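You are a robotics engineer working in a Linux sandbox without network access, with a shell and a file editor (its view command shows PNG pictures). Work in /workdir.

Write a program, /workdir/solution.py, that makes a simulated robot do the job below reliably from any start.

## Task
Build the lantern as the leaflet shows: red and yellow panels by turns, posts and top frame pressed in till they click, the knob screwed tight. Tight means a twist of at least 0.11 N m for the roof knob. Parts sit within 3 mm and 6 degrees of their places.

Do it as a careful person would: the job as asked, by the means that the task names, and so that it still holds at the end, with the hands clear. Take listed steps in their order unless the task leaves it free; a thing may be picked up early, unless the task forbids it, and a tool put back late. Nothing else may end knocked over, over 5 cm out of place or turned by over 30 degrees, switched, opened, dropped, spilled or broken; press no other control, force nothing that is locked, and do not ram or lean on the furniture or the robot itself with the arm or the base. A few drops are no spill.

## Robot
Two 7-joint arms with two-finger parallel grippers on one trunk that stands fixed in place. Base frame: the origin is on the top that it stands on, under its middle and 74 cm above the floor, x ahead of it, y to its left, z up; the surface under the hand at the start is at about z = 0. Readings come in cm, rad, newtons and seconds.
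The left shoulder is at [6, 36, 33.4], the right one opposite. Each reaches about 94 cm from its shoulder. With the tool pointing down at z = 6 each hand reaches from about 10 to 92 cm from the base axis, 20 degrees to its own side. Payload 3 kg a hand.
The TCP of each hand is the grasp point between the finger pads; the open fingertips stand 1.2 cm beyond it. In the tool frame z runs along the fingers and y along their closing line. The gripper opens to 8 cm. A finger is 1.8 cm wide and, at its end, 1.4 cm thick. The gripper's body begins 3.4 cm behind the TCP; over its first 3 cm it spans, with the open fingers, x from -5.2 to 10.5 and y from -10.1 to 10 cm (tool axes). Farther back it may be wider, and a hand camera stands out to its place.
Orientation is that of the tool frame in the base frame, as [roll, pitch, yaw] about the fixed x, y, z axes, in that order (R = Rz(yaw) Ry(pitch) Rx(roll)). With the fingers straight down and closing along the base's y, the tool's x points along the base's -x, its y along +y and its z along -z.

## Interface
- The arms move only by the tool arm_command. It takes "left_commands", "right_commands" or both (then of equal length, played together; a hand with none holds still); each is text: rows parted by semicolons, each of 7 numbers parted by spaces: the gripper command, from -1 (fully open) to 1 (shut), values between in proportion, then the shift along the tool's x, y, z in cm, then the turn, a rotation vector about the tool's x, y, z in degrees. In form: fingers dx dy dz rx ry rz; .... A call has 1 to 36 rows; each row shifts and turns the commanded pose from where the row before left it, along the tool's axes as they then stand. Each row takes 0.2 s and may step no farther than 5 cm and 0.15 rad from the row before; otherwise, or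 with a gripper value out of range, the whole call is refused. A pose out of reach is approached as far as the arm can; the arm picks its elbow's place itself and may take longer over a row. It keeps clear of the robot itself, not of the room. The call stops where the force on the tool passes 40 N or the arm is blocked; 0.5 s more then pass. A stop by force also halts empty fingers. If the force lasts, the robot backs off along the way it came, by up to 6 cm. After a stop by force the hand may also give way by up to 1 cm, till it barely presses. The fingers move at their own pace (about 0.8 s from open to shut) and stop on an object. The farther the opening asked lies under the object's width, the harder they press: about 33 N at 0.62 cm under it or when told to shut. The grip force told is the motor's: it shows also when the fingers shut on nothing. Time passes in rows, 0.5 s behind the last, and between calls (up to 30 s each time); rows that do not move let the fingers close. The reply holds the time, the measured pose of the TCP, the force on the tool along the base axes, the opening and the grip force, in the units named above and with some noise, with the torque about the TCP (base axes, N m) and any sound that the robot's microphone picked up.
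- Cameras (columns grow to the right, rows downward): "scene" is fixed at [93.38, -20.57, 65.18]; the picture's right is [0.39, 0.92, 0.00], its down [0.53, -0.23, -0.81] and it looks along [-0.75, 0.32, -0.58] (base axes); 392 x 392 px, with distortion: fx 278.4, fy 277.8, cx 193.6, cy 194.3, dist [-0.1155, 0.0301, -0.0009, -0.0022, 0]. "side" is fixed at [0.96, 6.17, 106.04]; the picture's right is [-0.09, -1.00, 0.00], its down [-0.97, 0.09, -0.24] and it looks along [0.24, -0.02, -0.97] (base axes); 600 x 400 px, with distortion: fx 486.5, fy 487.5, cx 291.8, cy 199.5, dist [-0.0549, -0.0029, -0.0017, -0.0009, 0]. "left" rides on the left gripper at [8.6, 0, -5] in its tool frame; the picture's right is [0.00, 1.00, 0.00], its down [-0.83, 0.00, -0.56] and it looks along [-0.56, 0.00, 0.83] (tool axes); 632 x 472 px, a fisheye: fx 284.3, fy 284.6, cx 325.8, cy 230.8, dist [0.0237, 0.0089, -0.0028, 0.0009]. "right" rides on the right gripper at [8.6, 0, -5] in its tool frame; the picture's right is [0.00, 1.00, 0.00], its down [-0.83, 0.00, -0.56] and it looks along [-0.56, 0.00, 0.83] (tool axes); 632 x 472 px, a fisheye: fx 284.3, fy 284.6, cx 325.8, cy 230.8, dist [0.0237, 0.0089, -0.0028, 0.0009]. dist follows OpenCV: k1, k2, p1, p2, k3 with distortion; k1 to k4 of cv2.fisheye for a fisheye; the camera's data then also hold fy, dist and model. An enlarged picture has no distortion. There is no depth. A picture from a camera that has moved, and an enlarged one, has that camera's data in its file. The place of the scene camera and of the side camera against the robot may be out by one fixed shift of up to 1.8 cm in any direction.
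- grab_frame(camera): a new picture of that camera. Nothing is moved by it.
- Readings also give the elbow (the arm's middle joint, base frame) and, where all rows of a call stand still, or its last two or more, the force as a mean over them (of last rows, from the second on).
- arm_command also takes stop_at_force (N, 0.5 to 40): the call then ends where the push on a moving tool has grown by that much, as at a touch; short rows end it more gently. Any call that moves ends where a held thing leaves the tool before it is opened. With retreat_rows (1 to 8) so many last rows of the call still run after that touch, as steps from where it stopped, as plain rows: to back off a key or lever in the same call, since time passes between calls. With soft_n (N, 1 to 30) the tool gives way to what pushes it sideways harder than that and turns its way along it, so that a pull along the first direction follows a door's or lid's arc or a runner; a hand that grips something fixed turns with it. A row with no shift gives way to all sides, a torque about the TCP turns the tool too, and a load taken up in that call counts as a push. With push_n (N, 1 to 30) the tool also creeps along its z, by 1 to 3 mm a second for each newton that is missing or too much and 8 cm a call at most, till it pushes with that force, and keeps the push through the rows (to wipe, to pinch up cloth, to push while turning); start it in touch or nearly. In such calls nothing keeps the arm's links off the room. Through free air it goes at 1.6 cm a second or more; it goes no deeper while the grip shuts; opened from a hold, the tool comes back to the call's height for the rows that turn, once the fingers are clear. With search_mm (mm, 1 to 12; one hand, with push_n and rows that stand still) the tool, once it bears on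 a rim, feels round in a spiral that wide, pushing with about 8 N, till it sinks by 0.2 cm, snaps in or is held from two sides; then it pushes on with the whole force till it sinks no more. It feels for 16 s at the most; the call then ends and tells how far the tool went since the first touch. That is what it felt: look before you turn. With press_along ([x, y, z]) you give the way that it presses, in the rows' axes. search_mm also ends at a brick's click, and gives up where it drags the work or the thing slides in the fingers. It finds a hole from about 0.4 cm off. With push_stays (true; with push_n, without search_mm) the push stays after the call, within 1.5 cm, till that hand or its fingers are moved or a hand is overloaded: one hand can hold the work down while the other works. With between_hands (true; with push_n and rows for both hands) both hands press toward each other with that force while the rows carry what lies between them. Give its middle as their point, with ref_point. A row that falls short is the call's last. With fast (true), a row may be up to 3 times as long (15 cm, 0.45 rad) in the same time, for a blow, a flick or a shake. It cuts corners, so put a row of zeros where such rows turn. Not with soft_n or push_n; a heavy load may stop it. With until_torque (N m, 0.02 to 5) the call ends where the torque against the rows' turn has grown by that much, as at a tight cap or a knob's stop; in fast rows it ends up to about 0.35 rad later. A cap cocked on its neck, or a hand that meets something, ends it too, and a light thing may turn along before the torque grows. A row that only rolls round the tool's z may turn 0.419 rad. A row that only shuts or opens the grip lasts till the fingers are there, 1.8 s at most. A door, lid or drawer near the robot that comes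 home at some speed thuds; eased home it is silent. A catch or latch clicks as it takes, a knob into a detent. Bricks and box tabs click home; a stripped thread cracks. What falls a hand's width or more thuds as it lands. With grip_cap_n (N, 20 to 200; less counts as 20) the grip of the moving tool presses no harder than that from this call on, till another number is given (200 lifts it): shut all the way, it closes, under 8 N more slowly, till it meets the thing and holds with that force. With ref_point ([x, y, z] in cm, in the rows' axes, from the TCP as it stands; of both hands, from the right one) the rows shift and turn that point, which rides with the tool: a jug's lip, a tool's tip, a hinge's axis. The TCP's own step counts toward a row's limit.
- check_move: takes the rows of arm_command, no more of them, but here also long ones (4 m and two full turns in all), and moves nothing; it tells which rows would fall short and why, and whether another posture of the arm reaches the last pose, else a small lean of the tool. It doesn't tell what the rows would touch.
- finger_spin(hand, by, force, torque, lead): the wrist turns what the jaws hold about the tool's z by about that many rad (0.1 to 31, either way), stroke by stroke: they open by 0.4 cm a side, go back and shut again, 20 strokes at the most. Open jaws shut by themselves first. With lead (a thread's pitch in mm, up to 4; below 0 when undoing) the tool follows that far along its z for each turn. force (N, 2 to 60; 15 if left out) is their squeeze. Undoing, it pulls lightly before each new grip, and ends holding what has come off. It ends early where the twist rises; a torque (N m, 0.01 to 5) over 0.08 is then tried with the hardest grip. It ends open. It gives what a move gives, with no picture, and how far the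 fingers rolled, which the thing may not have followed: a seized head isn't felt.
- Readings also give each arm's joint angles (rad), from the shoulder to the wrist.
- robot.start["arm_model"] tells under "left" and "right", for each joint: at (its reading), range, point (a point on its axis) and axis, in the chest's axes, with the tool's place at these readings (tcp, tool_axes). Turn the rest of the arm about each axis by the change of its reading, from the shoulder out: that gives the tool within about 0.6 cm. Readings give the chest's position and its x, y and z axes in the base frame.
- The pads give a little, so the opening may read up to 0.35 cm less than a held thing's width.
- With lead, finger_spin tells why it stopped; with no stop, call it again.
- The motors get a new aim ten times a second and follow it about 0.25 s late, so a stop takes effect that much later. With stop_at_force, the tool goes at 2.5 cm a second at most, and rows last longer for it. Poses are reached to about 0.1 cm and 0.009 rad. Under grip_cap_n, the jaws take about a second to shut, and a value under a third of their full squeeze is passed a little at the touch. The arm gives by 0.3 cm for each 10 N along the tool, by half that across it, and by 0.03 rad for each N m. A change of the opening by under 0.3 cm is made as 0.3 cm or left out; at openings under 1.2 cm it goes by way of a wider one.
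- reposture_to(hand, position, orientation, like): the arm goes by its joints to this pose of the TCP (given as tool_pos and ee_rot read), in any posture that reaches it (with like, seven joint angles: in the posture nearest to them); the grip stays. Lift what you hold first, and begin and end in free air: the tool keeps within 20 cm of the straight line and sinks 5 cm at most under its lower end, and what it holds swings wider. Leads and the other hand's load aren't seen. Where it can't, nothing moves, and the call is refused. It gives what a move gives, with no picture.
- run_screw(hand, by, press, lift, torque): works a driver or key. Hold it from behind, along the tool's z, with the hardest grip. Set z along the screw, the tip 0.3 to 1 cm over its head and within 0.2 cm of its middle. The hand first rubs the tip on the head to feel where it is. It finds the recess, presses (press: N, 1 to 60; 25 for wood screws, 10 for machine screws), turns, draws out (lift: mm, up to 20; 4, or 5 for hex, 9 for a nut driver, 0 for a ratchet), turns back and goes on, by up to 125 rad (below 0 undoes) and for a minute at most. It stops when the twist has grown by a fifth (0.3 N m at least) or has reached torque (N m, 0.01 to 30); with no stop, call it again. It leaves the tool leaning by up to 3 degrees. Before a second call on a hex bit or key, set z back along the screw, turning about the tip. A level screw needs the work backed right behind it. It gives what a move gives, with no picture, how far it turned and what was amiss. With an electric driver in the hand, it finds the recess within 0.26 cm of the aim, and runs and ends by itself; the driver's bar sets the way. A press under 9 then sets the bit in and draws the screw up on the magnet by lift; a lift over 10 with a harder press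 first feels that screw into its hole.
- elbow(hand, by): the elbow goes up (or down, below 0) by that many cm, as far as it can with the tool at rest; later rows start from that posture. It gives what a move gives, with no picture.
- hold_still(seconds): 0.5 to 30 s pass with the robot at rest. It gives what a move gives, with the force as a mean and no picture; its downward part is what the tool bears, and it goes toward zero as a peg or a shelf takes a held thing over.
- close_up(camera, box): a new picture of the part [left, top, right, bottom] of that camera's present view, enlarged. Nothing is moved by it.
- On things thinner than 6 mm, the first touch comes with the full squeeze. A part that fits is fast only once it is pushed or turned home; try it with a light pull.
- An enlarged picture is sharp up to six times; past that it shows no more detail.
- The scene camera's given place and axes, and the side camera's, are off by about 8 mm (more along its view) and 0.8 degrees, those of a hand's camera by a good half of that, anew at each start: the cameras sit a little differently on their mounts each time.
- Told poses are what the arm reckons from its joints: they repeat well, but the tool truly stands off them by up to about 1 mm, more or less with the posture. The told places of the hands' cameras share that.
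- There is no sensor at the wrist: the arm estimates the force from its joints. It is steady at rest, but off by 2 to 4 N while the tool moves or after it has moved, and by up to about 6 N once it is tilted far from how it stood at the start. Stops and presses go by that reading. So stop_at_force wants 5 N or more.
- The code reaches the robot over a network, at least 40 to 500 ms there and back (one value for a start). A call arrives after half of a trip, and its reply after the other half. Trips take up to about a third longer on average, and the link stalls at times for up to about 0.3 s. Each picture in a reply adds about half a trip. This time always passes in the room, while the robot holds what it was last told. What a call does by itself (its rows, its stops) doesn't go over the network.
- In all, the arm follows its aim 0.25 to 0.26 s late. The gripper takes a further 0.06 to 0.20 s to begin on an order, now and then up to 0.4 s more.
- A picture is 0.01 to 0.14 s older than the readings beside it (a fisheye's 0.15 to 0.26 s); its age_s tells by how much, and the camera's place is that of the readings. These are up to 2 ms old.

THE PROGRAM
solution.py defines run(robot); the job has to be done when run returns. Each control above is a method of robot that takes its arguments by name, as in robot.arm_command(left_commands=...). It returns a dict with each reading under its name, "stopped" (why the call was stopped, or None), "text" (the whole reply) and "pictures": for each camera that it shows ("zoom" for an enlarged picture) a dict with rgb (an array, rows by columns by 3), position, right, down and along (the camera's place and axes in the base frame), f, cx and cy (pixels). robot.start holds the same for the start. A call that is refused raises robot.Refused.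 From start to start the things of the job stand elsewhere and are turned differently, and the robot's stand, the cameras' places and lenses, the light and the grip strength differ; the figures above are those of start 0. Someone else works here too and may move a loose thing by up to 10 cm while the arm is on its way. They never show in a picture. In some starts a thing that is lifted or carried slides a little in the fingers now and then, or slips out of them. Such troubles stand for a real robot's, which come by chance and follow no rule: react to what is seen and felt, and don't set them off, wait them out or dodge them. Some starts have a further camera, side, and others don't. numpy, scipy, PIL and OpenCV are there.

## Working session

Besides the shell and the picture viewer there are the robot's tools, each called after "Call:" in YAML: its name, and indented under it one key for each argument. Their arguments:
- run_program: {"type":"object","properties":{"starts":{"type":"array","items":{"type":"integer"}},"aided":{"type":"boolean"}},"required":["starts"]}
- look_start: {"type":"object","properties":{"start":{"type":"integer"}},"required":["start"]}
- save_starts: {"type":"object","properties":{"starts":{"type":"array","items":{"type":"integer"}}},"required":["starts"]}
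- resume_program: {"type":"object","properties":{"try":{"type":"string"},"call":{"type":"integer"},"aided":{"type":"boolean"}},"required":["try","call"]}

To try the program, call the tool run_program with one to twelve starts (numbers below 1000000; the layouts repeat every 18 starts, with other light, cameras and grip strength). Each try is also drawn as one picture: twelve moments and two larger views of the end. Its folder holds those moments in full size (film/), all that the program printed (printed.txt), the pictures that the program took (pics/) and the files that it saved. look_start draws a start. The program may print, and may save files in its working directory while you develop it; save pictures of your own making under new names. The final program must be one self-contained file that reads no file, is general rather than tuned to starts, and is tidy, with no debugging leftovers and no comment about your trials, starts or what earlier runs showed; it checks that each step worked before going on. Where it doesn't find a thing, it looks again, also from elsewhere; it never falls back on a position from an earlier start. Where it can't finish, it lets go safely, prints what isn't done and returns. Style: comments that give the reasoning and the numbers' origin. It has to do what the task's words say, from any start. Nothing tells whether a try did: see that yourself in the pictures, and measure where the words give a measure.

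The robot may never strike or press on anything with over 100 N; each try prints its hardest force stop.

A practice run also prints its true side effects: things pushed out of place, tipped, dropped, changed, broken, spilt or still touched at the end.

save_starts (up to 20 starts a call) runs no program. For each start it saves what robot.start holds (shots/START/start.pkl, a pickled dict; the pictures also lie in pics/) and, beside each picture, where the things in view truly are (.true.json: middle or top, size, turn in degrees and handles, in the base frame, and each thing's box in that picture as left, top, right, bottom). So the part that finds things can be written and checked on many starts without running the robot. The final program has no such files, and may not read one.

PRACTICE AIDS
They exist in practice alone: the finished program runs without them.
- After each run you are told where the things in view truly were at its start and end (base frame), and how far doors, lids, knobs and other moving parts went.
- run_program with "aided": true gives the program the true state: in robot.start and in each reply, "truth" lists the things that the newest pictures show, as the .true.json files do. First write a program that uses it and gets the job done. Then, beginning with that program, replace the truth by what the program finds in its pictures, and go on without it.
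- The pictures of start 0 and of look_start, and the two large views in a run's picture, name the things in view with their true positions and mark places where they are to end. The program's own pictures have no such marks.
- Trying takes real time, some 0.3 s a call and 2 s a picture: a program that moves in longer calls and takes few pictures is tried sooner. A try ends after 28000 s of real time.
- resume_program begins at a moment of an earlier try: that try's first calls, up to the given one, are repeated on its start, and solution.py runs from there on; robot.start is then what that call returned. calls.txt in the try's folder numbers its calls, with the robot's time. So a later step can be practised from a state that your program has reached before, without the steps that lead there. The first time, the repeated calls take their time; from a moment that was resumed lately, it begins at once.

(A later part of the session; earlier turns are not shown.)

```bash
cd /workdir && wc -l src/*.py && cat src/7_job.py
```

```text
   121 src/1_geometry.py
   257 src/2_vision.py
   339 src/3_kinds.py
   322 src/4_finding.py
   295 src/5_arm.py
   597 src/6_planner.py
   760 src/7_job.py
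  2691 total

# ------------------------------------------------------------------------------------------------
# Looking
# ------------------------------------------------------------------------------------------------

CONFIRMED = 0.45    # share of edges; true fits reach 0.65 to 0.95
CERTAIN = 0.78      # no false fit reaches this share

# How far a part may be off in the fingers (tool axes; cm, rad) if it has stayed put, and if it has slid.
STAYED = np.r_[0.12, 0.06, 0.1, np.radians([0.4, 1.2, 1.5])]
SLID = np.r_[0.5, 0.06, 0.7, np.radians([0.4, 6, 4])]
# Tool poses (x, y, z, yaw) from which the left camera overlooks the table; the right one's are
# their mirror images. The first three are always taken; the others serve a wider search.
OUTLOOKS = [(38, 34, 36, -15), (38, 29, 36, -90), (34, 24, 36, -175),
            (52, 44, 32, -170), (29, 54, 34, -10), (32, 10, 30, -180), (52, 14, 36, -150)]


class Eyes:
    """Finds and measures things with the hand cameras, and keeps the table up to date."""

    def __init__(self, arms, table, planner):
        self.arms, self.table, self.planner = arms, table, planner

    def robot_parts(self, arm):
        """What of the robot may stand in this arm's pictures, besides its own fingers."""
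        return np.vstack([PEDESTALS, MAST] + [other.spheres for other in self.arms if other is not arm])

    def glance(self, arm, load=NO_BALLS):
        view = arm.glance(np.vstack([self.robot_parts(arm), load]))
        if arm.table is not None:
            view.colours = colour_maps(view, arm.table)
        return view

    def zoom(self, arm, spheres, margin=0.5):
        corners = spheres[:, None, :3] + (spheres[:, None, 3:] + margin) * np.vstack([np.eye(3), -np.eye(3)])
        view = arm.zoom(corners.reshape(-1, 3), self.robot_parts(arm))
        view.colours = colour_maps(view, arm.table)
        return view

    def measure(self, kind, pose, views, sigma, without, load=NO_BALLS, frame=None):
        """Fits a pose, leaving out the edges that the load and all things but one hide."""
        spheres = np.vstack([self.table.spheres(without), load])
        spheres = spheres[length(spheres[:, :3] - pose[:3, 3]) < 35] * [1, 1, 1, 0.85]
        found, fit = fit_pose(kind, pose, views, sigma, spheres, frame)
        overlay(kind, pose, found, fit, views, sigma, spheres, "" if frame is None else "framed")  #DEV
        return found, fit

    def outlook(self, arm, x, y, z, yaw):
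        self.planner.go(arm, shift(x, y * arm.side, z) @ downward(yaw * arm.side))
        arm.rest()
        return self.glance(arm)

    def survey(self):
        """Finds everything, and calibrates the cameras on the way."""
        for arm in self.arms:
            arm.follow([raised(arm.pose, max(0, 37 - arm.pose[2, 3]))])
        views = {}
        for arm in self.arms:
            views[arm] = [self.outlook(arm, *place) for place in OUTLOOKS[:3]]
            arm.table = table_chroma(views[arm])
            for view in views[arm]:
                view.colours = colour_maps(view, arm.table)
        every = [view for arm in self.arms for view in views[arm]]
        self.find_large_things(every)
        for arm in reversed(self.arms):
            self.calibrate(arm)
            for view in views[arm]:
                view.remount(arm.mount)
        base = self.table.lantern.pose
        self.find_large_things(every)
        self.table.lantern.pose, self.table.lantern.known = base, True
        self.table.read_racks(every)
        for kind in (HOLDER, KNOB, CANDLE):
            pose, score = self.table.find(kind, every, rests=kind.rests[:2 if kind is KNOB else 1])
            note("found", kind.name, describe(pose), score)  #DEV
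            self.table.things.append(Thing(kind, pose))

    def find_large_things(self, views):
        """The trays lie to either side and the leaflet at the back, all squarely to the robot."""
        self.table.things, square, base = [], (-10, 0, 10), Lantern()
        for kind, area, yaws in ((TRAY, [(15, 55), (0, 55)], square), (TRAY, [(15, 55), (-55, 0)], square),
                                 (LEAFLET, [(50, 90), (-30, 30)], square), (ROOF, Table.AREA, None),
                                 (base, Table.AREA, None), (FRAME, Table.AREA, None)):
            pose, score = self.table.find(kind, views, area, kind.rests[:1], yaws)
            note("found", kind.name, describe(pose), score)  #DEV
            if score < SEEN / 2:
                raise Setback(f"the {kind.name} wasn't found")
            self.table.things.append(Thing(kind, pose, known=kind in (TRAY, LEAFLET)))
        self.table.lantern = self.table.of(base)[0]

    def calibrate(self, arm):
        """Finds how the camera truly sits on the hand, from the base seen from four sides.

        The base's height is known. A mount error moves the base's apparent place round with the
        hand's yaw, and the far picture tells an error of angle from one of place."""
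        base, views, apparent = self.table.lantern, [], []
        for yaw, height, aside in ((-180, 20, (2, 0)), (-90, 14, (0, 0)), (-90, 34, (0, 22)), (0, 17, (-3, 0))):
            x, y = base.pose[:2, 3]
            self.planner.go(arm, shift(x + aside[0], y + aside[1] * arm.side, height) @ downward(yaw * arm.side))
            arm.rest()
            view = self.zoom(arm, base.spheres, 1.5)
            pose, _ = self.table.search(BASE, [view], base).refine(base.pose[None], spread(0.8, 0.5, 0, 3))
            pose, fit = self.measure(BASE, pose, [view], spread(0.4, 0.8, 0.5, 2), base)
            if fit.share < CONFIRMED:
                raise Setback("the base isn't where it was seen")
            views.append(view)
            apparent.append(pose)

        def placing(values, view):
            return (inverse(view.told @ nudged(np.eye(4), values[:6]))
                    @ nudged(base.pose, [*values[6:8], 0, 0, 0, values[8]]))

        def misses(values):
            holes = circle(6, 2.25, 6)
            return np.concatenate([values / doubt] + [
                (view.pixels(apply(placing(values, view), holes)) - view.project(apply(pose, holes))).ravel()
                for view, pose in zip(views, apparent)])

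        doubt = np.r_[spread(0.6, 0.6, 0.5, 0.5), 2, 2, 0.1]
        rough = least_squares(misses, np.zeros(9)).x
        fit = fit_edges(BASE, views, lambda step, view: placing(rough + step, view),
                        np.r_[spread(0.1, 0.1, 0.25, 0.25), 0.1, 0.1, 0.01])
        values = rough + fit.step
        note("mount", arm.name, values, fit.share, fit.doubt)  #DEV
        if fit.share < 0.65:
            raise Setback("the base moved while the camera was calibrated")
        arm.mount = values[:6]
        base.pose = nudged(base.pose, [*values[6:8], 0, 0, 0, values[8]])

    def inspect(self, thing):
        """Measures a thing from two sides, or more if need be, and notes whether it is there.
        Returns the whole pictures."""
        wholes, zooms = [], []
        for _ in range(4):
            arm = self.planner.go_and_see(thing, wholes)
            arm.rest()
            if self.table.racked(thing) and not wholes and self.sight_loose(arm, thing):
                break
            wholes.append(self.glance(arm))
            if self.table.seek(thing, wholes, around(thing.middle)):
                search = CloseSearch(thing, wholes, self.table)
                candidates = search.candidates()
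                thing.found_at(candidates[0][0])
                zooms.append(self.zoom(arm, thing.spheres, 2.0))
                enough = CERTAIN if len(zooms) == 2 else 0.65
                if len(zooms) > 1 and self.identify(thing, zooms, search, candidates) > enough:
                    break
            elif len(wholes) > 1:       # from one side alone, it may be hidden or edge-on
                break
        return wholes

    def identify(self, thing, zooms, search, candidates):
        """Finds how the thing lies. Colours leave some of that open, so the likely poses are tried
        on the edges in turn. Returns the share of them that the pictures confirm."""
        kind, fits = thing.kind, []

        def merit(entry):
            # A part seldom comes to stand on its head.
            pose, fit = entry
            return fit.count * fit.share * (1 if pose[2, 2] > -0.5 else 0.85)

        for start, sigma in candidates:
            middle = shift(*Thing(kind, start).middle)
            fits += [self.measure(kind, start @ twin, zooms, sigma, thing, frame=middle)
                     for twin in (STANDING, *kind.twins)]
            pose, fit = max(fits, key=merit)
            if fit.share > CERTAIN:
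                break
        thing.found_at(pose)
        thing.known = fit.share > CONFIRMED and search.scores(pose[None])[0] > SEEN
        note("identify", kind.name, describe(pose), fit.share, search.scores(pose[None])[0], "#%d" % _N[0])  #DEV
        return fit.share

    def locate(self, thing):
        """Looks where the thing should be, then over the whole table from more and more places.
        Returns whether it was found."""
        places = [(arm, place) for place in OUTLOOKS for arm in self.arms]
        places.sort(key=lambda entry: entry[0].side * thing.middle[1] < 0)
        if thing.perch is not None and self.sight_perched(thing):
            return True
        views = self.inspect(thing)
        while places and not thing.known:
            views += [self.outlook(arm, *place) for arm, place in places[:3]]
            del places[:3]
            if self.table.seek(thing, views, Table.AREA):
                views += self.inspect(thing)
        return thing.known

    def sight_perched(self, thing):
        """Whether a part that fell over its seat has stayed there, in it or askew on it."""
        kind, seated, fallen, wholes, zooms = thing.kind, thing.perch, thing.pose, [], []
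        thing.pose = seated
        for _ in range(2):
            arm = self.planner.go_and_see(thing, wholes)
            arm.rest()
            wholes.append(self.glance(arm))
            zooms.append(self.zoom(arm, thing.spheres, 2.0 if kind.small else 5.0))
        search = self.table.search(kind, wholes, thing, self.table.lantern)
        starts = [seated, raised(seated, kind.fitting.depth)]
        starts += [search.refine(starts[1][None], spread(2, 1, 10, 15), 10)[0] for _ in range(3)]
        pose, fit = max((self.measure(Upper(kind, kind.fitting.depth * kind.small), start, zooms, spread(0.3, 0.3, 3, 3), thing)
                         for start in starts), key=lambda entry: entry[1].share * entry[1].count)
        note("perched", kind.name, describe(pose), fit.share, fit.count)  #DEV
        thing.known, thing.perch = fit.share > 0.65 and fit.count > 30, None
        thing.pose = pose if thing.known else fallen
        return thing.known

    def sight_loose(self, arm, thing):
        """Takes the thing's pose as this arm's own camera has it; returns whether it is there."""
        kind = thing.kind
        view = self.zoom(arm, thing.spheres, 1.0)
        if self.table.racked(thing):
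            # It can lean a little in its stand, a panel only sideways.
            sigma = np.r_[0.35, 0.35, 0.05, np.radians([1.5, 0.3 if kind.period else 1.5, 1.5])]
            pose, fit = self.measure(Upper(kind, 1.7), thing.pose, [view], sigma, thing)
        else:
            pose, fit = self.measure(kind, thing.pose, [view], spread(0.25, 0.05, 0.5, 2), thing)
        thing.known = fit.share > CONFIRMED
        if thing.known:
            thing.pose = pose
        return thing.known

    def sight_hold(self, arm, thing, hold, doubtful):
        """The held part's pose in the tool frame. The jaws centre it, but it may have slid along
        them. From the hand's own camera a slide can look like a tilt, so when in doubt the other
        hand's camera looks too."""
        kind, tool = thing.kind, arm.pose
        held = Thing(kind, tool @ hold)
        views = [self.zoom(arm, held.spheres)]
        pose, fit = self.measure(kind, held.pose, views, STAYED, thing, frame=tool)
        if fit.share < CERTAIN or doubtful:
            views = [self.zoom(arm, held.spheres, 2.0)] + self.sight_from_beside(arm, held)
            fits = [self.measure(kind, held.pose, views, STAYED, thing, frame=tool)]
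            fits += [self.measure(kind, raised(held.pose, -drop), views, SLID, thing, frame=tool) for drop in (0, 1.5)]
            slid = max(fits[1:], key=lambda entry: entry[1].share)
            pose, _ = slid if slid[1].share > max(fits[0][1].share + 0.05, CONFIRMED) else fits[0]
        return inverse(tool) @ pose

    def sight_from_beside(self, holder, thing):
        """The other hand's picture of a held thing, in a list; that is empty if it can't get one."""
        try:
            arm = self.planner.go_and_see(thing, holder=holder)
            arm.rest()
            views = [self.zoom(arm, thing.spheres, 2.5)]
        except Setback:
            views = []
        self.planner.use(holder)
        return views

    def sight_lantern(self, arm, held, load):
        """Measures the lantern afresh, since it stands loose and each push may shift it."""
        lantern = self.table.lantern
        spheres = lantern.spheres
        view = self.zoom(arm, spheres[spheres[:, 2] > lantern.kind.shown[0][1][2, 3]])
        sigma = spread(0.2, 0.08, 0.2, 1.5) if lantern.known else spread(0.5, 0.08, 0.2, 8)
        pose, fit = self.measure(lantern.kind, lantern.pose, [view], sigma, held, load)
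        lantern.known = fit.share > CONFIRMED and fit.count > 25
        if not lantern.known:
            pose, score = self.table.find(lantern.kind, [self.glance(arm, load)], around(lantern.middle),
                                          without=[lantern, held])
            note("lantern?", describe(pose), score)  #DEV
            if score < SEEN:
                return
        lantern.found_at(pose)

    def sight_slot(self, arm, held, stand, load):
        """A slot leaves 0.05 cm to each side, less than an arm is off from one posture to another.
        So it is measured from where the arm is now, unless its neighbours hide it."""
        view = self.zoom(arm, moved_balls(stand, SLOT.spheres))
        pose, fit = self.measure(SLOT, stand, [view], spread(0.15, 0.02, 0.1, 0.7), held, load)
        return pose if fit.share > 0.65 and fit.count > 15 else stand

    def sight_seated(self, arm, thing):
        """The pose of a part that has been let go in its seat, or None if it isn't there."""
        kind, sunk = thing.kind, thing.kind.fitting.depth * (thing.pose[2, 3] < BASE.top)
        sigma = np.r_[0.1, 0.05, 0.1, np.radians([3, 0.3, 0.5])] if kind.period else spread(0.12, 0.25, 1, 1)
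        pose, fit = self.measure(Upper(kind, sunk), thing.pose, [self.zoom(arm, thing.spheres)], sigma, thing)
< truncated lines 287-472 >
...f.held, arm.pose
        if kind is KNOB and way.seat is not None:
            way = self.screw(thing, way)
        thing.pose = way.goal
        self.let_go(way)
        if way.seat is None:
            thing.known = self.table.racked(thing)
            thing.set_down += 1
        else:
            if not kind.fitting.clicks and kind is not KNOB:
                self.verify(thing, way, tool)
            self.table.things.remove(thing)
            self.table.lantern.kind = Lantern((*self.table.lantern.kind.parts, (kind, way.seat)))

    def let_go(self, way):
        arm, self.held = way.arm, None
        if way.width < 0.5:
            # A panel tips over against its slot's wall from 1.6 degrees on. Jaws that open by only
            # 0.16 cm a side keep it under that till it has come to rest.
            arm.set_width(0.62)
            self.link.call("hold_still", seconds=1)
            arm.follow([raised(arm.pose, height) for height in np.arange(0.5, 3.1, 0.5)])
        else:
            arm.set_width(min(OPEN, way.width + 2 * FINGER_ROOM))
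            arm.follow([raised(arm.pose, 3)], stop_at_force=12)
        arm.fingers = -1.0 if way.width > 2 else arm.fingers
        arm.follow([raised(arm.pose, LOOK_DISTANCE - 3)])

    def verify(self, thing, way, tool):
        """Looks whether a part that doesn't click sits in its place. A panel that leans is taken
        again with the tool pose it went in with, which sets it upright."""
        arm, panel, missed = way.arm, way.width < 0.5, 0
        for _ in range(5):
            arm.fingers, look = -1.0, raised(tool, LOOK_DISTANCE)
            if panel or missed:
                arm.follow([self.planner.aside(arm, look, (5 + 2 * missed) * look[:3, 1], thing)])
            arm.rest()
            pose = self.eyes.sight_seated(arm, thing)
            if pose is None:
                missed += 1
                if missed == 3:
                    # It was felt to go home, so it counts as out only if it shows somewhere else.
                    thing.known = False
                    if self.eyes.locate(thing) and length(thing.middle - Thing(thing.kind, way.goal).middle) > 1.5:
                        raise Setback(f"the {thing.kind.name} hasn't stayed in its place")
                    return
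            elif panel and angle_between(pose[:3, 2], UP) > 2:
                note("  LEANS")  #DEV
                arm.fingers = 1 - 2.4 / 4       # its top may be 0.7 cm aside
                arm.follow([look])
                arm.settle(raised(tool, 4))
                if not arm.follow([tool], stop_at_force=8):
                    arm.set_width(0)
                self.let_go(way)
            else:
                return

    def regrip(self, thing, way, sunk):
        """Lets go of the knob, rolls back, and takes it again right on its axis."""
        arm = way.arm
        arm.set_width(way.width + 0.8)
        arm.follow([raised(arm.pose, 1.5)])      # half of that only takes the push off
        arm.roll(arm.roll_room() - STROKE)
        thing.pose = shift(*thing.pose[:2, 3], way.goal[2, 3] - sunk)
        pose, fit = self.eyes.measure(KNOB, thing.pose, [self.eyes.zoom(arm, thing.spheres)],
                                      spread(0.15, 0.03, 0.05, 0.05), thing)
        if fit.share > 0.6:
            thing.pose = pose
        # The jaws creep down as they push; from this height their tips stay clear of the roof.
        tool = shift(*thing.pose[:3, 3] + 1.8 * UP) @ downward(heading(-arm.pose[:3, 0]))
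        arm.follow([tool])
        arm.settle(tool, 0.05)
        arm.set_width(0)
        note(" regrip", describe(arm.pose), arm.width, describe(pose), fit.share)  #DEV
        if abs(arm.width - way.width) > 0.3:
            raise Unfinished("the knob isn't between the fingers")

    def screw(self, thing, way):
        """Turns the knob down its thread, stroke by stroke; returns the way with its new seat.

        The lantern weighs only 4 N. It would turn along from 0.15 N m on, and rocking it by half a
        degree tips the panels in their slots. So the hand presses it down and gives way sideways.
        The torque reading is noisy and now and then ends a stroke for nothing, so the knob counts
        as home only when three more strokes meet the same twist at once, or six if that is early."""
        arm, turned, firm = way.arm, 0.0, 0
        arm.roll(0, pause=5, push_n=10, soft_n=GIVE, press_along=[float(v) for v in -arm.pose[2, :3]])
        note(" pushed", describe(arm.pose), describe(arm.pose @ way.hold), describe(way.goal), arm.reading("contact_force"))  #DEV
        thing.pose = way.goal
        for stroke in range(45):
            if not stroke or arm.roll_room() < 30:
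                self.regrip(thing, way, THREAD_DEPTH * min(1.0, turned / THREAD_TURN))
            # The hand overshoots a stop and springs back with a jolt, so it comes to the seat slowly.
            left = THREAD_TURN - 120 - turned
            degrees, pace = (min(left, STROKE), 7) if left > 10 else (64, 2)
            gained, stopped = arm.roll(min(degrees, arm.roll_room()), pace, 3, push_n=PUSH, soft_n=GIVE, until_torque=TWIST)
            note(" stroke", gained, turned, stopped, describe(arm.pose), arm.reading("wrist_torque"), arm.reading("contact_force"), arm.width)  #DEV
            turned += gained
            firm = firm + 1 if stopped and gained < 12 else int(stopped)
            if firm > (3 if turned > THREAD_TURN - 80 else 6):
                break
        else:
            raise Unfinished("the knob doesn't get tight")
        # A last pull, which needs no sensing: squeezing with 22 N, the jaws slip at about 0.29 N m.
        arm.roll(15, 2, 3, push_n=15, soft_n=GIVE, grip_cap_n=22)
        note(" pulled", describe(arm.pose), arm.reading("wrist_torque"), arm.reading("contact_force"), arm.width)  #DEV
        seat = raised(way.seat, -THREAD_DEPTH)
        return way._replace(seat=seat, goal=self.table.lantern.pose @ seat)

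    def put_back(self, thing):
        """Frees the hand by the way that is surest to be open: back to where the part came from."""
        self.held = self.held._replace(goal=thing.pose, seat=None)
        try:
            self.put(thing, [])
        except Setback:
            if self.held:
                thing.pose = self.set_down()

    def set_down(self):
        """Lets go of the held part where it first touches, straight below; returns its pose there."""
        way = self.held
        way.arm.follow([raised(way.arm.pose, -way.arm.pose[2, 3])], stop_at_force=6)
        pose = way.arm.pose @ way.hold
        self.let_go(way)
        return pose

    def move(self, thing, seats):
        """Moves the thing into one of the seats, or else to a place that allows a better grip.
        Returns False if there is no way to take it."""
        way = None
        try:
            for stray in (self.table.lantern, thing):
                if not stray.known and not self.eyes.locate(stray):
                    raise Unfinished(f"the {stray.kind.name} can't be found")
            way = self.planner.choose(thing, seats)
            if way is None:
                thing.known = False
                return False
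            self.pick(thing, way)
            self.put(thing, seats)
        except Setback as setback:
            print(f"Trying again: {setback}.")
            note("SETBACK", setback)  #DEV
            if self.held:
                self.put_back(thing)
            if way:
                thing.failed.append((way.arm, way.tool))
            thing.known = False
        return True

    def drag(self, thing):
        """Draws a fallen part toward the open, with the shut fingertips on it. Returns False if
        there is no way to do that."""
        plan = thing.pose[2, 2] < 0.97 and self.planner.choose_drag(thing)
        if not plan:
            return False
        arm, tool, step = plan
        arm.fingers = -1.0
        self.planner.go(arm, backed(tool, LOOK_DISTANCE))
        arm.set_width(0)
        if not arm.follow([raised(tool, 2)], stop_at_force=6):
            arm.follow([raised(tool, -1.5)], stop_at_force=5)
        note(" drag touch", describe(arm.pose), step_between(tool, arm.pose)[:3], arm.reading("contact_force"))  #DEV
        start = arm.pose
        arm.follow([shift(*step) @ start], push_n=5, press_along=[float(v) for v in -start[2, :3]], stop_at_force=12)
        note(" dragged", describe(arm.pose), step_between(start, arm.pose)[:3], arm.reading("contact_force"))  #DEV
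        thing.pose = shift(*(arm.pose - start)[:2, 3] / 2) @ thing.pose       # it may not have followed all the way
        arm.follow([raised(arm.pose, 2), backed(raised(arm.pose, 2), LOOK_DISTANCE - 2)])
        arm.fingers, thing.known = -1.0, False
        return True

    def make_room(self, thing):
        """For a part that no grip can move: drags it out or, every third time, clears away what is in its way."""
        occupant = self.planner.at_rack_end(thing)
        if occupant and self.move(occupant, []):
            return
        if thing.stuck % 3 and self.drag(thing):
            return
        for _ in range(2):      # what is in its way may be hemmed in too
            thing = self.planner.in_the_way(thing)
            note("in the way", thing and thing.kind.name, thing and describe(thing.pose))  #DEV
            if thing is None or self.move(thing, []) or self.drag(thing):
                return

    def next_part(self, kind):
        """A fallen part comes first. If no grip can move it, it waits for the others, which may be
        what hems it in, unless it lies by the lantern. Taking the farthest of those in a rack
        first frees its far places for those that need a new grip."""
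        def urgency(thing):
            waits = thing.stuck == 1 and length((thing.middle - self.table.lantern.middle)[:2]) > 13
            return not waits, not self.table.racked(thing) or thing.set_down > 0, thing.pose[0, 3]

        return max(self.table.of(kind), key=urgency)

    def install(self, kind, seats):
        """Puts one more part of this kind into one of the seats."""
        free = [seat for seat in seats if not self.table.lantern.kind.has(kind, seat)]
        for _ in range(20):
            thing = self.next_part(kind)
            note("=====", kind.name, describe(thing.pose), self.link.readings["clock"], "call", self.link.count); checkpoint(self); _LAST["on"] = kind in (FRAME, ROOF, KNOB)  #DEV
            if not self.move(thing, free):
                thing.stuck += 1
                try:
                    if self.next_part(kind) is thing:
                        self.make_room(thing)
                except Setback as setback:
                    print(f"Trying again: {setback}.")
            if thing not in self.table.things:
                return
        raise Unfinished(f"the {kind.name} couldn't be put in")

    def nudge(self, slot, leans_in, before):
        """Sets a leaning panel upright with a fingertip, a little more firmly for each try before.
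        One that leans inward can't be pulled. But if it is bent in a little farther and let go
        suddenly, it springs over to the outside."""
        # A fingertip reaches about 0.15 cm, or 1.5 degrees, farther than the hand's boxes have it.
        lantern, lean = self.table.lantern, 6.5 + 0.6 * before if leans_in else -1.5 + before
        arm, tool = self.planner.go_to_nudge(slot, lean)
        deepest = inverse(lantern.pose) @ tool
        self.eyes.sight_flank(arm)
        tool, inward = lantern.pose @ deepest, (lantern.pose @ slot)[:3, 1]

        def push(short):
            """Goes along the fingers till the fingertip is so far short of its deepest place."""
            near, end = (tool @ shift(0, 0, -gap / (tool[:3, 2] @ inward)) for gap in (short + 1.2, short))
            arm.follow([near], stop_at_force=10)
            arm.follow(np.linspace(near, end, 6), stop_at_force=10)
            for _ in range(2):
                if (end - arm.pose)[:3, 3] @ inward > 0.04:
                    arm.follow([end], stop_at_force=10)
            note("  pushed", lean, short, (arm.pose - end)[:3, 3] @ inward, step_between(end, arm.pose), arm.reading("contact_force"))  #DEV

        push(0)
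        if leans_in:
            arm.snatch(RUN_UP - 2)
            self.link.call("hold_still", seconds=1)
        arm.follow([tool @ shift(0, 0, -RUN_UP)])

    def straighten(self):
        """The panels stand loose in their slots, and the work on the knob jogs them. One that has
        tipped leans by 5 degrees, with its middle 0.43 cm out of place. Returns how many are left so."""
        nudges, left = [], 6
        for rounds_left in reversed(range(7)):
            try:
                if not self.table.lantern.known and not self.eyes.locate(self.table.lantern):
                    break
                leans = self.eyes.sight_leans()
            except Setback as setback:
                print(f"Looking again: {setback}.")
                continue
            leaning = [(k, lean > 0) for k, lean in leans.items() if not -1.7 < lean < 2.4]
            note("LEANING", {k: float(v) for k, v in leans.items()})  #DEV
            left, done = len(leaning) + 6 - len(leans), len(nudges)
            for k, leans_in in leaning * (rounds_left > 0):
                try:
                    self.nudge(SLOTS[k], leans_in, nudges.count((k, leans_in)))
                    nudges.append((k, leans_in))
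                except Setback as setback:
                    print(f"Trying again: {setback}.")
            if len(nudges) == done:
                break
        return left

    def survey(self):
        for _ in range(4):
            try:
                return self.eyes.survey()
            except Setback as setback:
                print(f"Looking again: {setback}.")
                note("SETBACK", setback)  #DEV
        raise Unfinished("the parts can't be made out")

    def missing(self):
        """The names of the parts that aren't in yet."""
        built = self.table.lantern.kind if self.table.lantern else Lantern()
        return [kind.name for kind, seats in STEPS for seat in seats if not built.has(kind, seat)]

    def finish(self):
        """Sets down whatever is still held, and takes both hands away."""
        if self.held:
            self.set_down()
        try:
            self.planner.use(None)
        except Setback as setback:
            print(f"The hands stay where they are: {setback}.")


def run(robot):
    builder = Builder(robot)
    try:
        builder.survey()
        for kind, seats in STEPS:
            for _ in seats:
                builder.install(kind, seats)
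        left = builder.straighten()
        print(f"The lantern is built, but {left} of its panels may lean." if left else "The lantern is built.")
    except (Unfinished, robot.Refused) as reason:
        print(f"Stopped: {reason}. Not put in: {', '.join(builder.missing())}.")
    builder.finish()
```

```bash
cd /workdir && sed -n 284,475p src/7_job.py
```

```text
        view = self.zoom(arm, np.vstack([moved_balls(pose, kind.spheres) for kind, pose in lantern.pieces if kind is POST]), 1.5)
        pose, fit = self.measure(Flank(lantern.kind.parts), lantern.pose, [view], spread(0.3, 0.08, 0.2, 3), None)
        if fit.share < CONFIRMED:
            lantern.known = False
            raise Setback("the lantern can't be made out")
        lantern.pose = pose
        return view

    def sight_leans(self):
        """How far each panel leans inward, by the number of its slot. A picture that is taken for
        one panel may show the next one well enough too."""
        lantern, leans, views = self.table.lantern, {}, []
        for wanted in (k for k in list(range(6)) * 3 if k not in leans):
            views.append(self.sight_flank(self.planner.go_and_see_lean(SLOTS[wanted], views)))
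            for k, panel in enumerate(lantern.pose @ np.array(SLOTS)):
                if k not in leans and 30 < angle_between(-panel[:3, 1], (views[-1].eye - panel[:3, 3]) * [1, 1, 0]) < 62:
                    lean = lean_shown(views[-1], panel, self.planner.around(SLOTS[k]) * [1, 1, 1, 0.85])
                    if lean is not None:
                        leans[k] = lean
        return leans


# ------------------------------------------------------------------------------------------------
# Handling
# ------------------------------------------------------------------------------------------------

# The knob sinks 0.61 cm on a thread of 1 mm pitch. It is twisted to twice the 0.11 N m asked for,
# as the wrist's torque is known only to about 0.1 N m.
THREAD_DEPTH, THREAD_TURN, TWIST = 0.61, 2200, 0.22
STROKE = 224        # degrees; the wrist can roll that far, and it fills one call
PUSH, GIVE = 20, 4  # N; so pressed down, the lantern rocks only from 9 N across the knob


class Builder:
    def __init__(self, robot):
        self.link, self.table = Link(robot), Table()
        self.arms = [Arm(self.link, "left"), Arm(self.link, "right")]
        self.planner = Planner(self.arms, self.table)
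        self.eyes = Eyes(self.arms, self.table, self.planner)
        self.held = None        # the way of the part that is in a hand

    def pick(self, thing, way):
        """Takes the thing up. Its pose stays that of the place it came from."""
        arm, kind = way.arm, thing.kind
        arm.fingers = -1.0
        before = thing.pose
        self.planner.go(arm, self.planner.lookout(thing, way))
        arm.rest()
        if not self.eyes.sight_loose(arm, thing):
            raise Setback(f"the {kind.name} isn't where it was")
        tool = thing.pose @ inverse(before) @ way.tool
        if self.table.racked(thing):
            self.table.remember_stand(thing)
        approach, outs = [backed(tool, LOOK_DISTANCE), tool], self.planner.ways_out(arm, tool, CRUISE, (thing, way))
        if not any(arm.reaches(approach + out) for out in outs) and not self.planner.delivers(thing, way, approach):
            raise Setback(f"in this posture the arm couldn't lift the {kind.name} out")
        arm.fingers = 1 - way.opening / 4
        arm.follow([backed(tool, LOOK_DISTANCE), backed(tool, 4.5)], stop_at_force=12)
        arm.settle(backed(tool, 4.5), 0.08)
        arm.follow([tool], stop_at_force=12)
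        if length(arm.pose[:3, 3] - tool[:3, 3]) > 0.35:
            raise Setback(f"the hand met something on its way to the {kind.name}")
        arm.settle(tool, 0.08)
        if isinstance(kind, Panel) and abs(thing.pose[2, 1]) > 0.9:
            arm.follow([raised(tool, -0.5)], stop_at_force=6)       # lying flat, it needs all the hold there is
        off = (inverse(arm.pose) @ tool)[:3, 3] * [1, 0, 1]
        arm.set_width(0)
        note("gripped", kind.name, arm.width, off)  #DEV
        if not max(0.12, way.width - 0.45) < arm.width < way.width + 0.5:
            arm.set_width(way.opening)
            thing.fell_at(thing.middle)
            raise Setback(f"the {kind.name} wasn't caught")
        thing.pose = tool @ way.hold
        self.held = way._replace(hold=shift(*off) @ way.hold)

    def check_hold(self, thing):
        """Raises a setback if the part has slipped out. It is then sought under the hand."""
        way, kind = self.held, thing.kind
        if way.arm.width < 0.5 * way.width:
            self.held, way.arm.fingers = None, -1.0
            thing.fell_at(Thing(kind, way.arm.pose @ way.hold).middle)
            if way.seat is not None and length((thing.middle - way.goal[:3, 3])[:2]) < (4 if kind.small else 9):
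                thing.perch = way.goal
            raise Setback(f"the {kind.name} slipped out")

    def carry(self, thing, goal):
        arm = self.held.arm
        try:
            step = step_between(arm.pose, goal)
            short = [raised(arm.pose, step[2]), goal]
            if length(step[:2]) < 5 and length(step[3:]) < 0.15 and arm.reaches(short):
                arm.follow(short)
            else:
                self.planner.travel(arm, goal, (thing, self.held))
            arm.rest()
        finally:
            self.check_hold(thing)

    def aim(self, thing, doubtful=False):
        """Hovers by the goal, and measures both the part in the fingers and the lantern."""
        arm, kind, lantern = self.held.arm, thing.kind, self.table.lantern
        for attempt in range(3):
            way = self.held
            hover = raised(way.goal, kind.fitting.hover) @ inverse(way.hold)
            if way.seat is not None and kind in (FRAME, ROOF):
                # These hide the lantern under them, so it is sighted past their side.
                hover = self.planner.aside(arm, raised(hover, 2), (15 + 2 * attempt) * hover[:3, 1], thing)
            elif way.seat is not None:
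                # A panel's dark foot shows against the table, but not against the slot and the posts.
                outward = 4 * (way.width < 0.5) * unit((way.goal - lantern.pose)[:3, 3] * [1, 1, 0])
                hover = self.planner.overlooking(arm, shift(*outward) @ hover, RED.fitting.hover - kind.fitting.hover)
            self.carry(thing, hover)
            self.held = way = way._replace(hold=self.eyes.sight_hold(arm, thing, way.hold, doubtful))
            self.check_hold(thing)
            load = moved_balls(arm.pose @ way.hold, kind.spheres)
            if way.seat is None:
                if isinstance(kind, Panel) and self.table.is_stand(kind, way.goal):
                    self.held = way._replace(goal=self.eyes.sight_slot(arm, thing, way.goal, load))
                return
            self.eyes.sight_lantern(arm, thing, load)
            self.held = way._replace(goal=lantern.pose @ way.seat)
            if lantern.known:
                return
        raise Setback("the lantern can't be made out")

    def lower(self, thing, offsets):
        """Lowers the part by feel and presses it home; returns whether it got there. Each time
        that it meets the rim instead, it is lifted and tried at the next offset."""
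        way, fitting, clicks = self.held, thing.kind.fitting, self.link.clicks
        arm, aimed = way.arm, way.goal @ inverse(way.hold)
        depth = fitting.depth if way.seat is not None else 1.6 * self.table.is_stand(thing.kind, way.goal)

        def above():
            self.check_hold(thing)
            return arm.pose[2, 3] - aimed[2, 3]

        def home():
            if way.seat is None:
                return above() < 0.6
            return self.link.clicks > clicks if fitting.clicks else abs(above()) < min(0.3, 0.6 * fitting.depth)

        if length(arm.pose[:2, 3] - aimed[:2, 3]) > 1.5:
            arm.follow([raised(aimed, above())])
        if fitting.hover > depth + 3:
            arm.settle(raised(aimed, fitting.hover - 0.5), 0.05)
        for offset in offsets:
            tool = shift(*way.goal[:3, :3] @ offset) @ aimed
            if not arm.follow([raised(tool, depth + 0.4)], stop_at_force=8):
                arm.settle(raised(tool, depth + 0.4))
                arm.follow([raised(tool, -0.8)], stop_at_force=8)
            note(" touch", above(), offset[:2], step_between(tool, arm.pose)[:2], arm.reading("contact_force"))  #DEV
            if not home() and -0.3 < above() < depth - 0.12:
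                # It has found the chamfer, so a firm push can only bring it home.
                arm.follow([raised(arm.pose, -above() - 1.5)], stop_at_force=fitting.force)
                arm.rest()
                note(" pressed", above(), step_between(tool, arm.pose)[:2], arm.reading("contact_force"), self.link.clicks)  #DEV
            if home() or not 0.1 < above() < depth + 0.6:
                break
            arm.follow([raised(arm.pose, depth + 1.0 - above())])
        return home()

    def put(self, thing, seats):
        """Brings the held part to its goal and lets go. The offsets that it tries are steps of about
        the play that the parts have; a panel has the least of it across its faces."""
        arm, kind = self.held.arm, thing.kind
        for misses, along in enumerate((0, 0, 0.15, -0.15)):
            self.aim(thing, doubtful=misses % 2 == 1)
            if not self.planner.still_fits(thing, self.held):
                self.held = self.planner.choose_again(thing, self.held, seats) or self.held
                self.aim(thing)
            if isinstance(kind, Panel):
                offsets = lattice([along], [0, 0.13, -0.13, 0.26, -0.26], [0])
            else:
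                offsets = [np.zeros(3), *circle(0.13 + 0.05 * misses, 0, 4, 45 * misses)]
            # A first miss on the lantern, which is measured afresh, more likely comes from a slide.
            if self.lower(thing, offsets if misses or self.held.seat is None else offsets[:1]):
                break
        else:
            raise Setback(f"the {kind.name} doesn't go in")
        way, tool = self.held, arm.pose
        if kind is KNOB and way.seat is not None:
            way = self.screw(thing, way)
        thing.pose = way.goal
        self.let_go(way)
        if way.seat is None:
            thing.known = self.table.racked(thing)
            thing.set_down += 1
        else:
            if not kind.fitting.clicks and kind is not KNOB:
                self.verify(thing, way, tool)
            self.table.things.remove(thing)
            self.table.lantern.kind = Lantern((*self.table.lantern.kind.parts, (kind, way.seat)))
```

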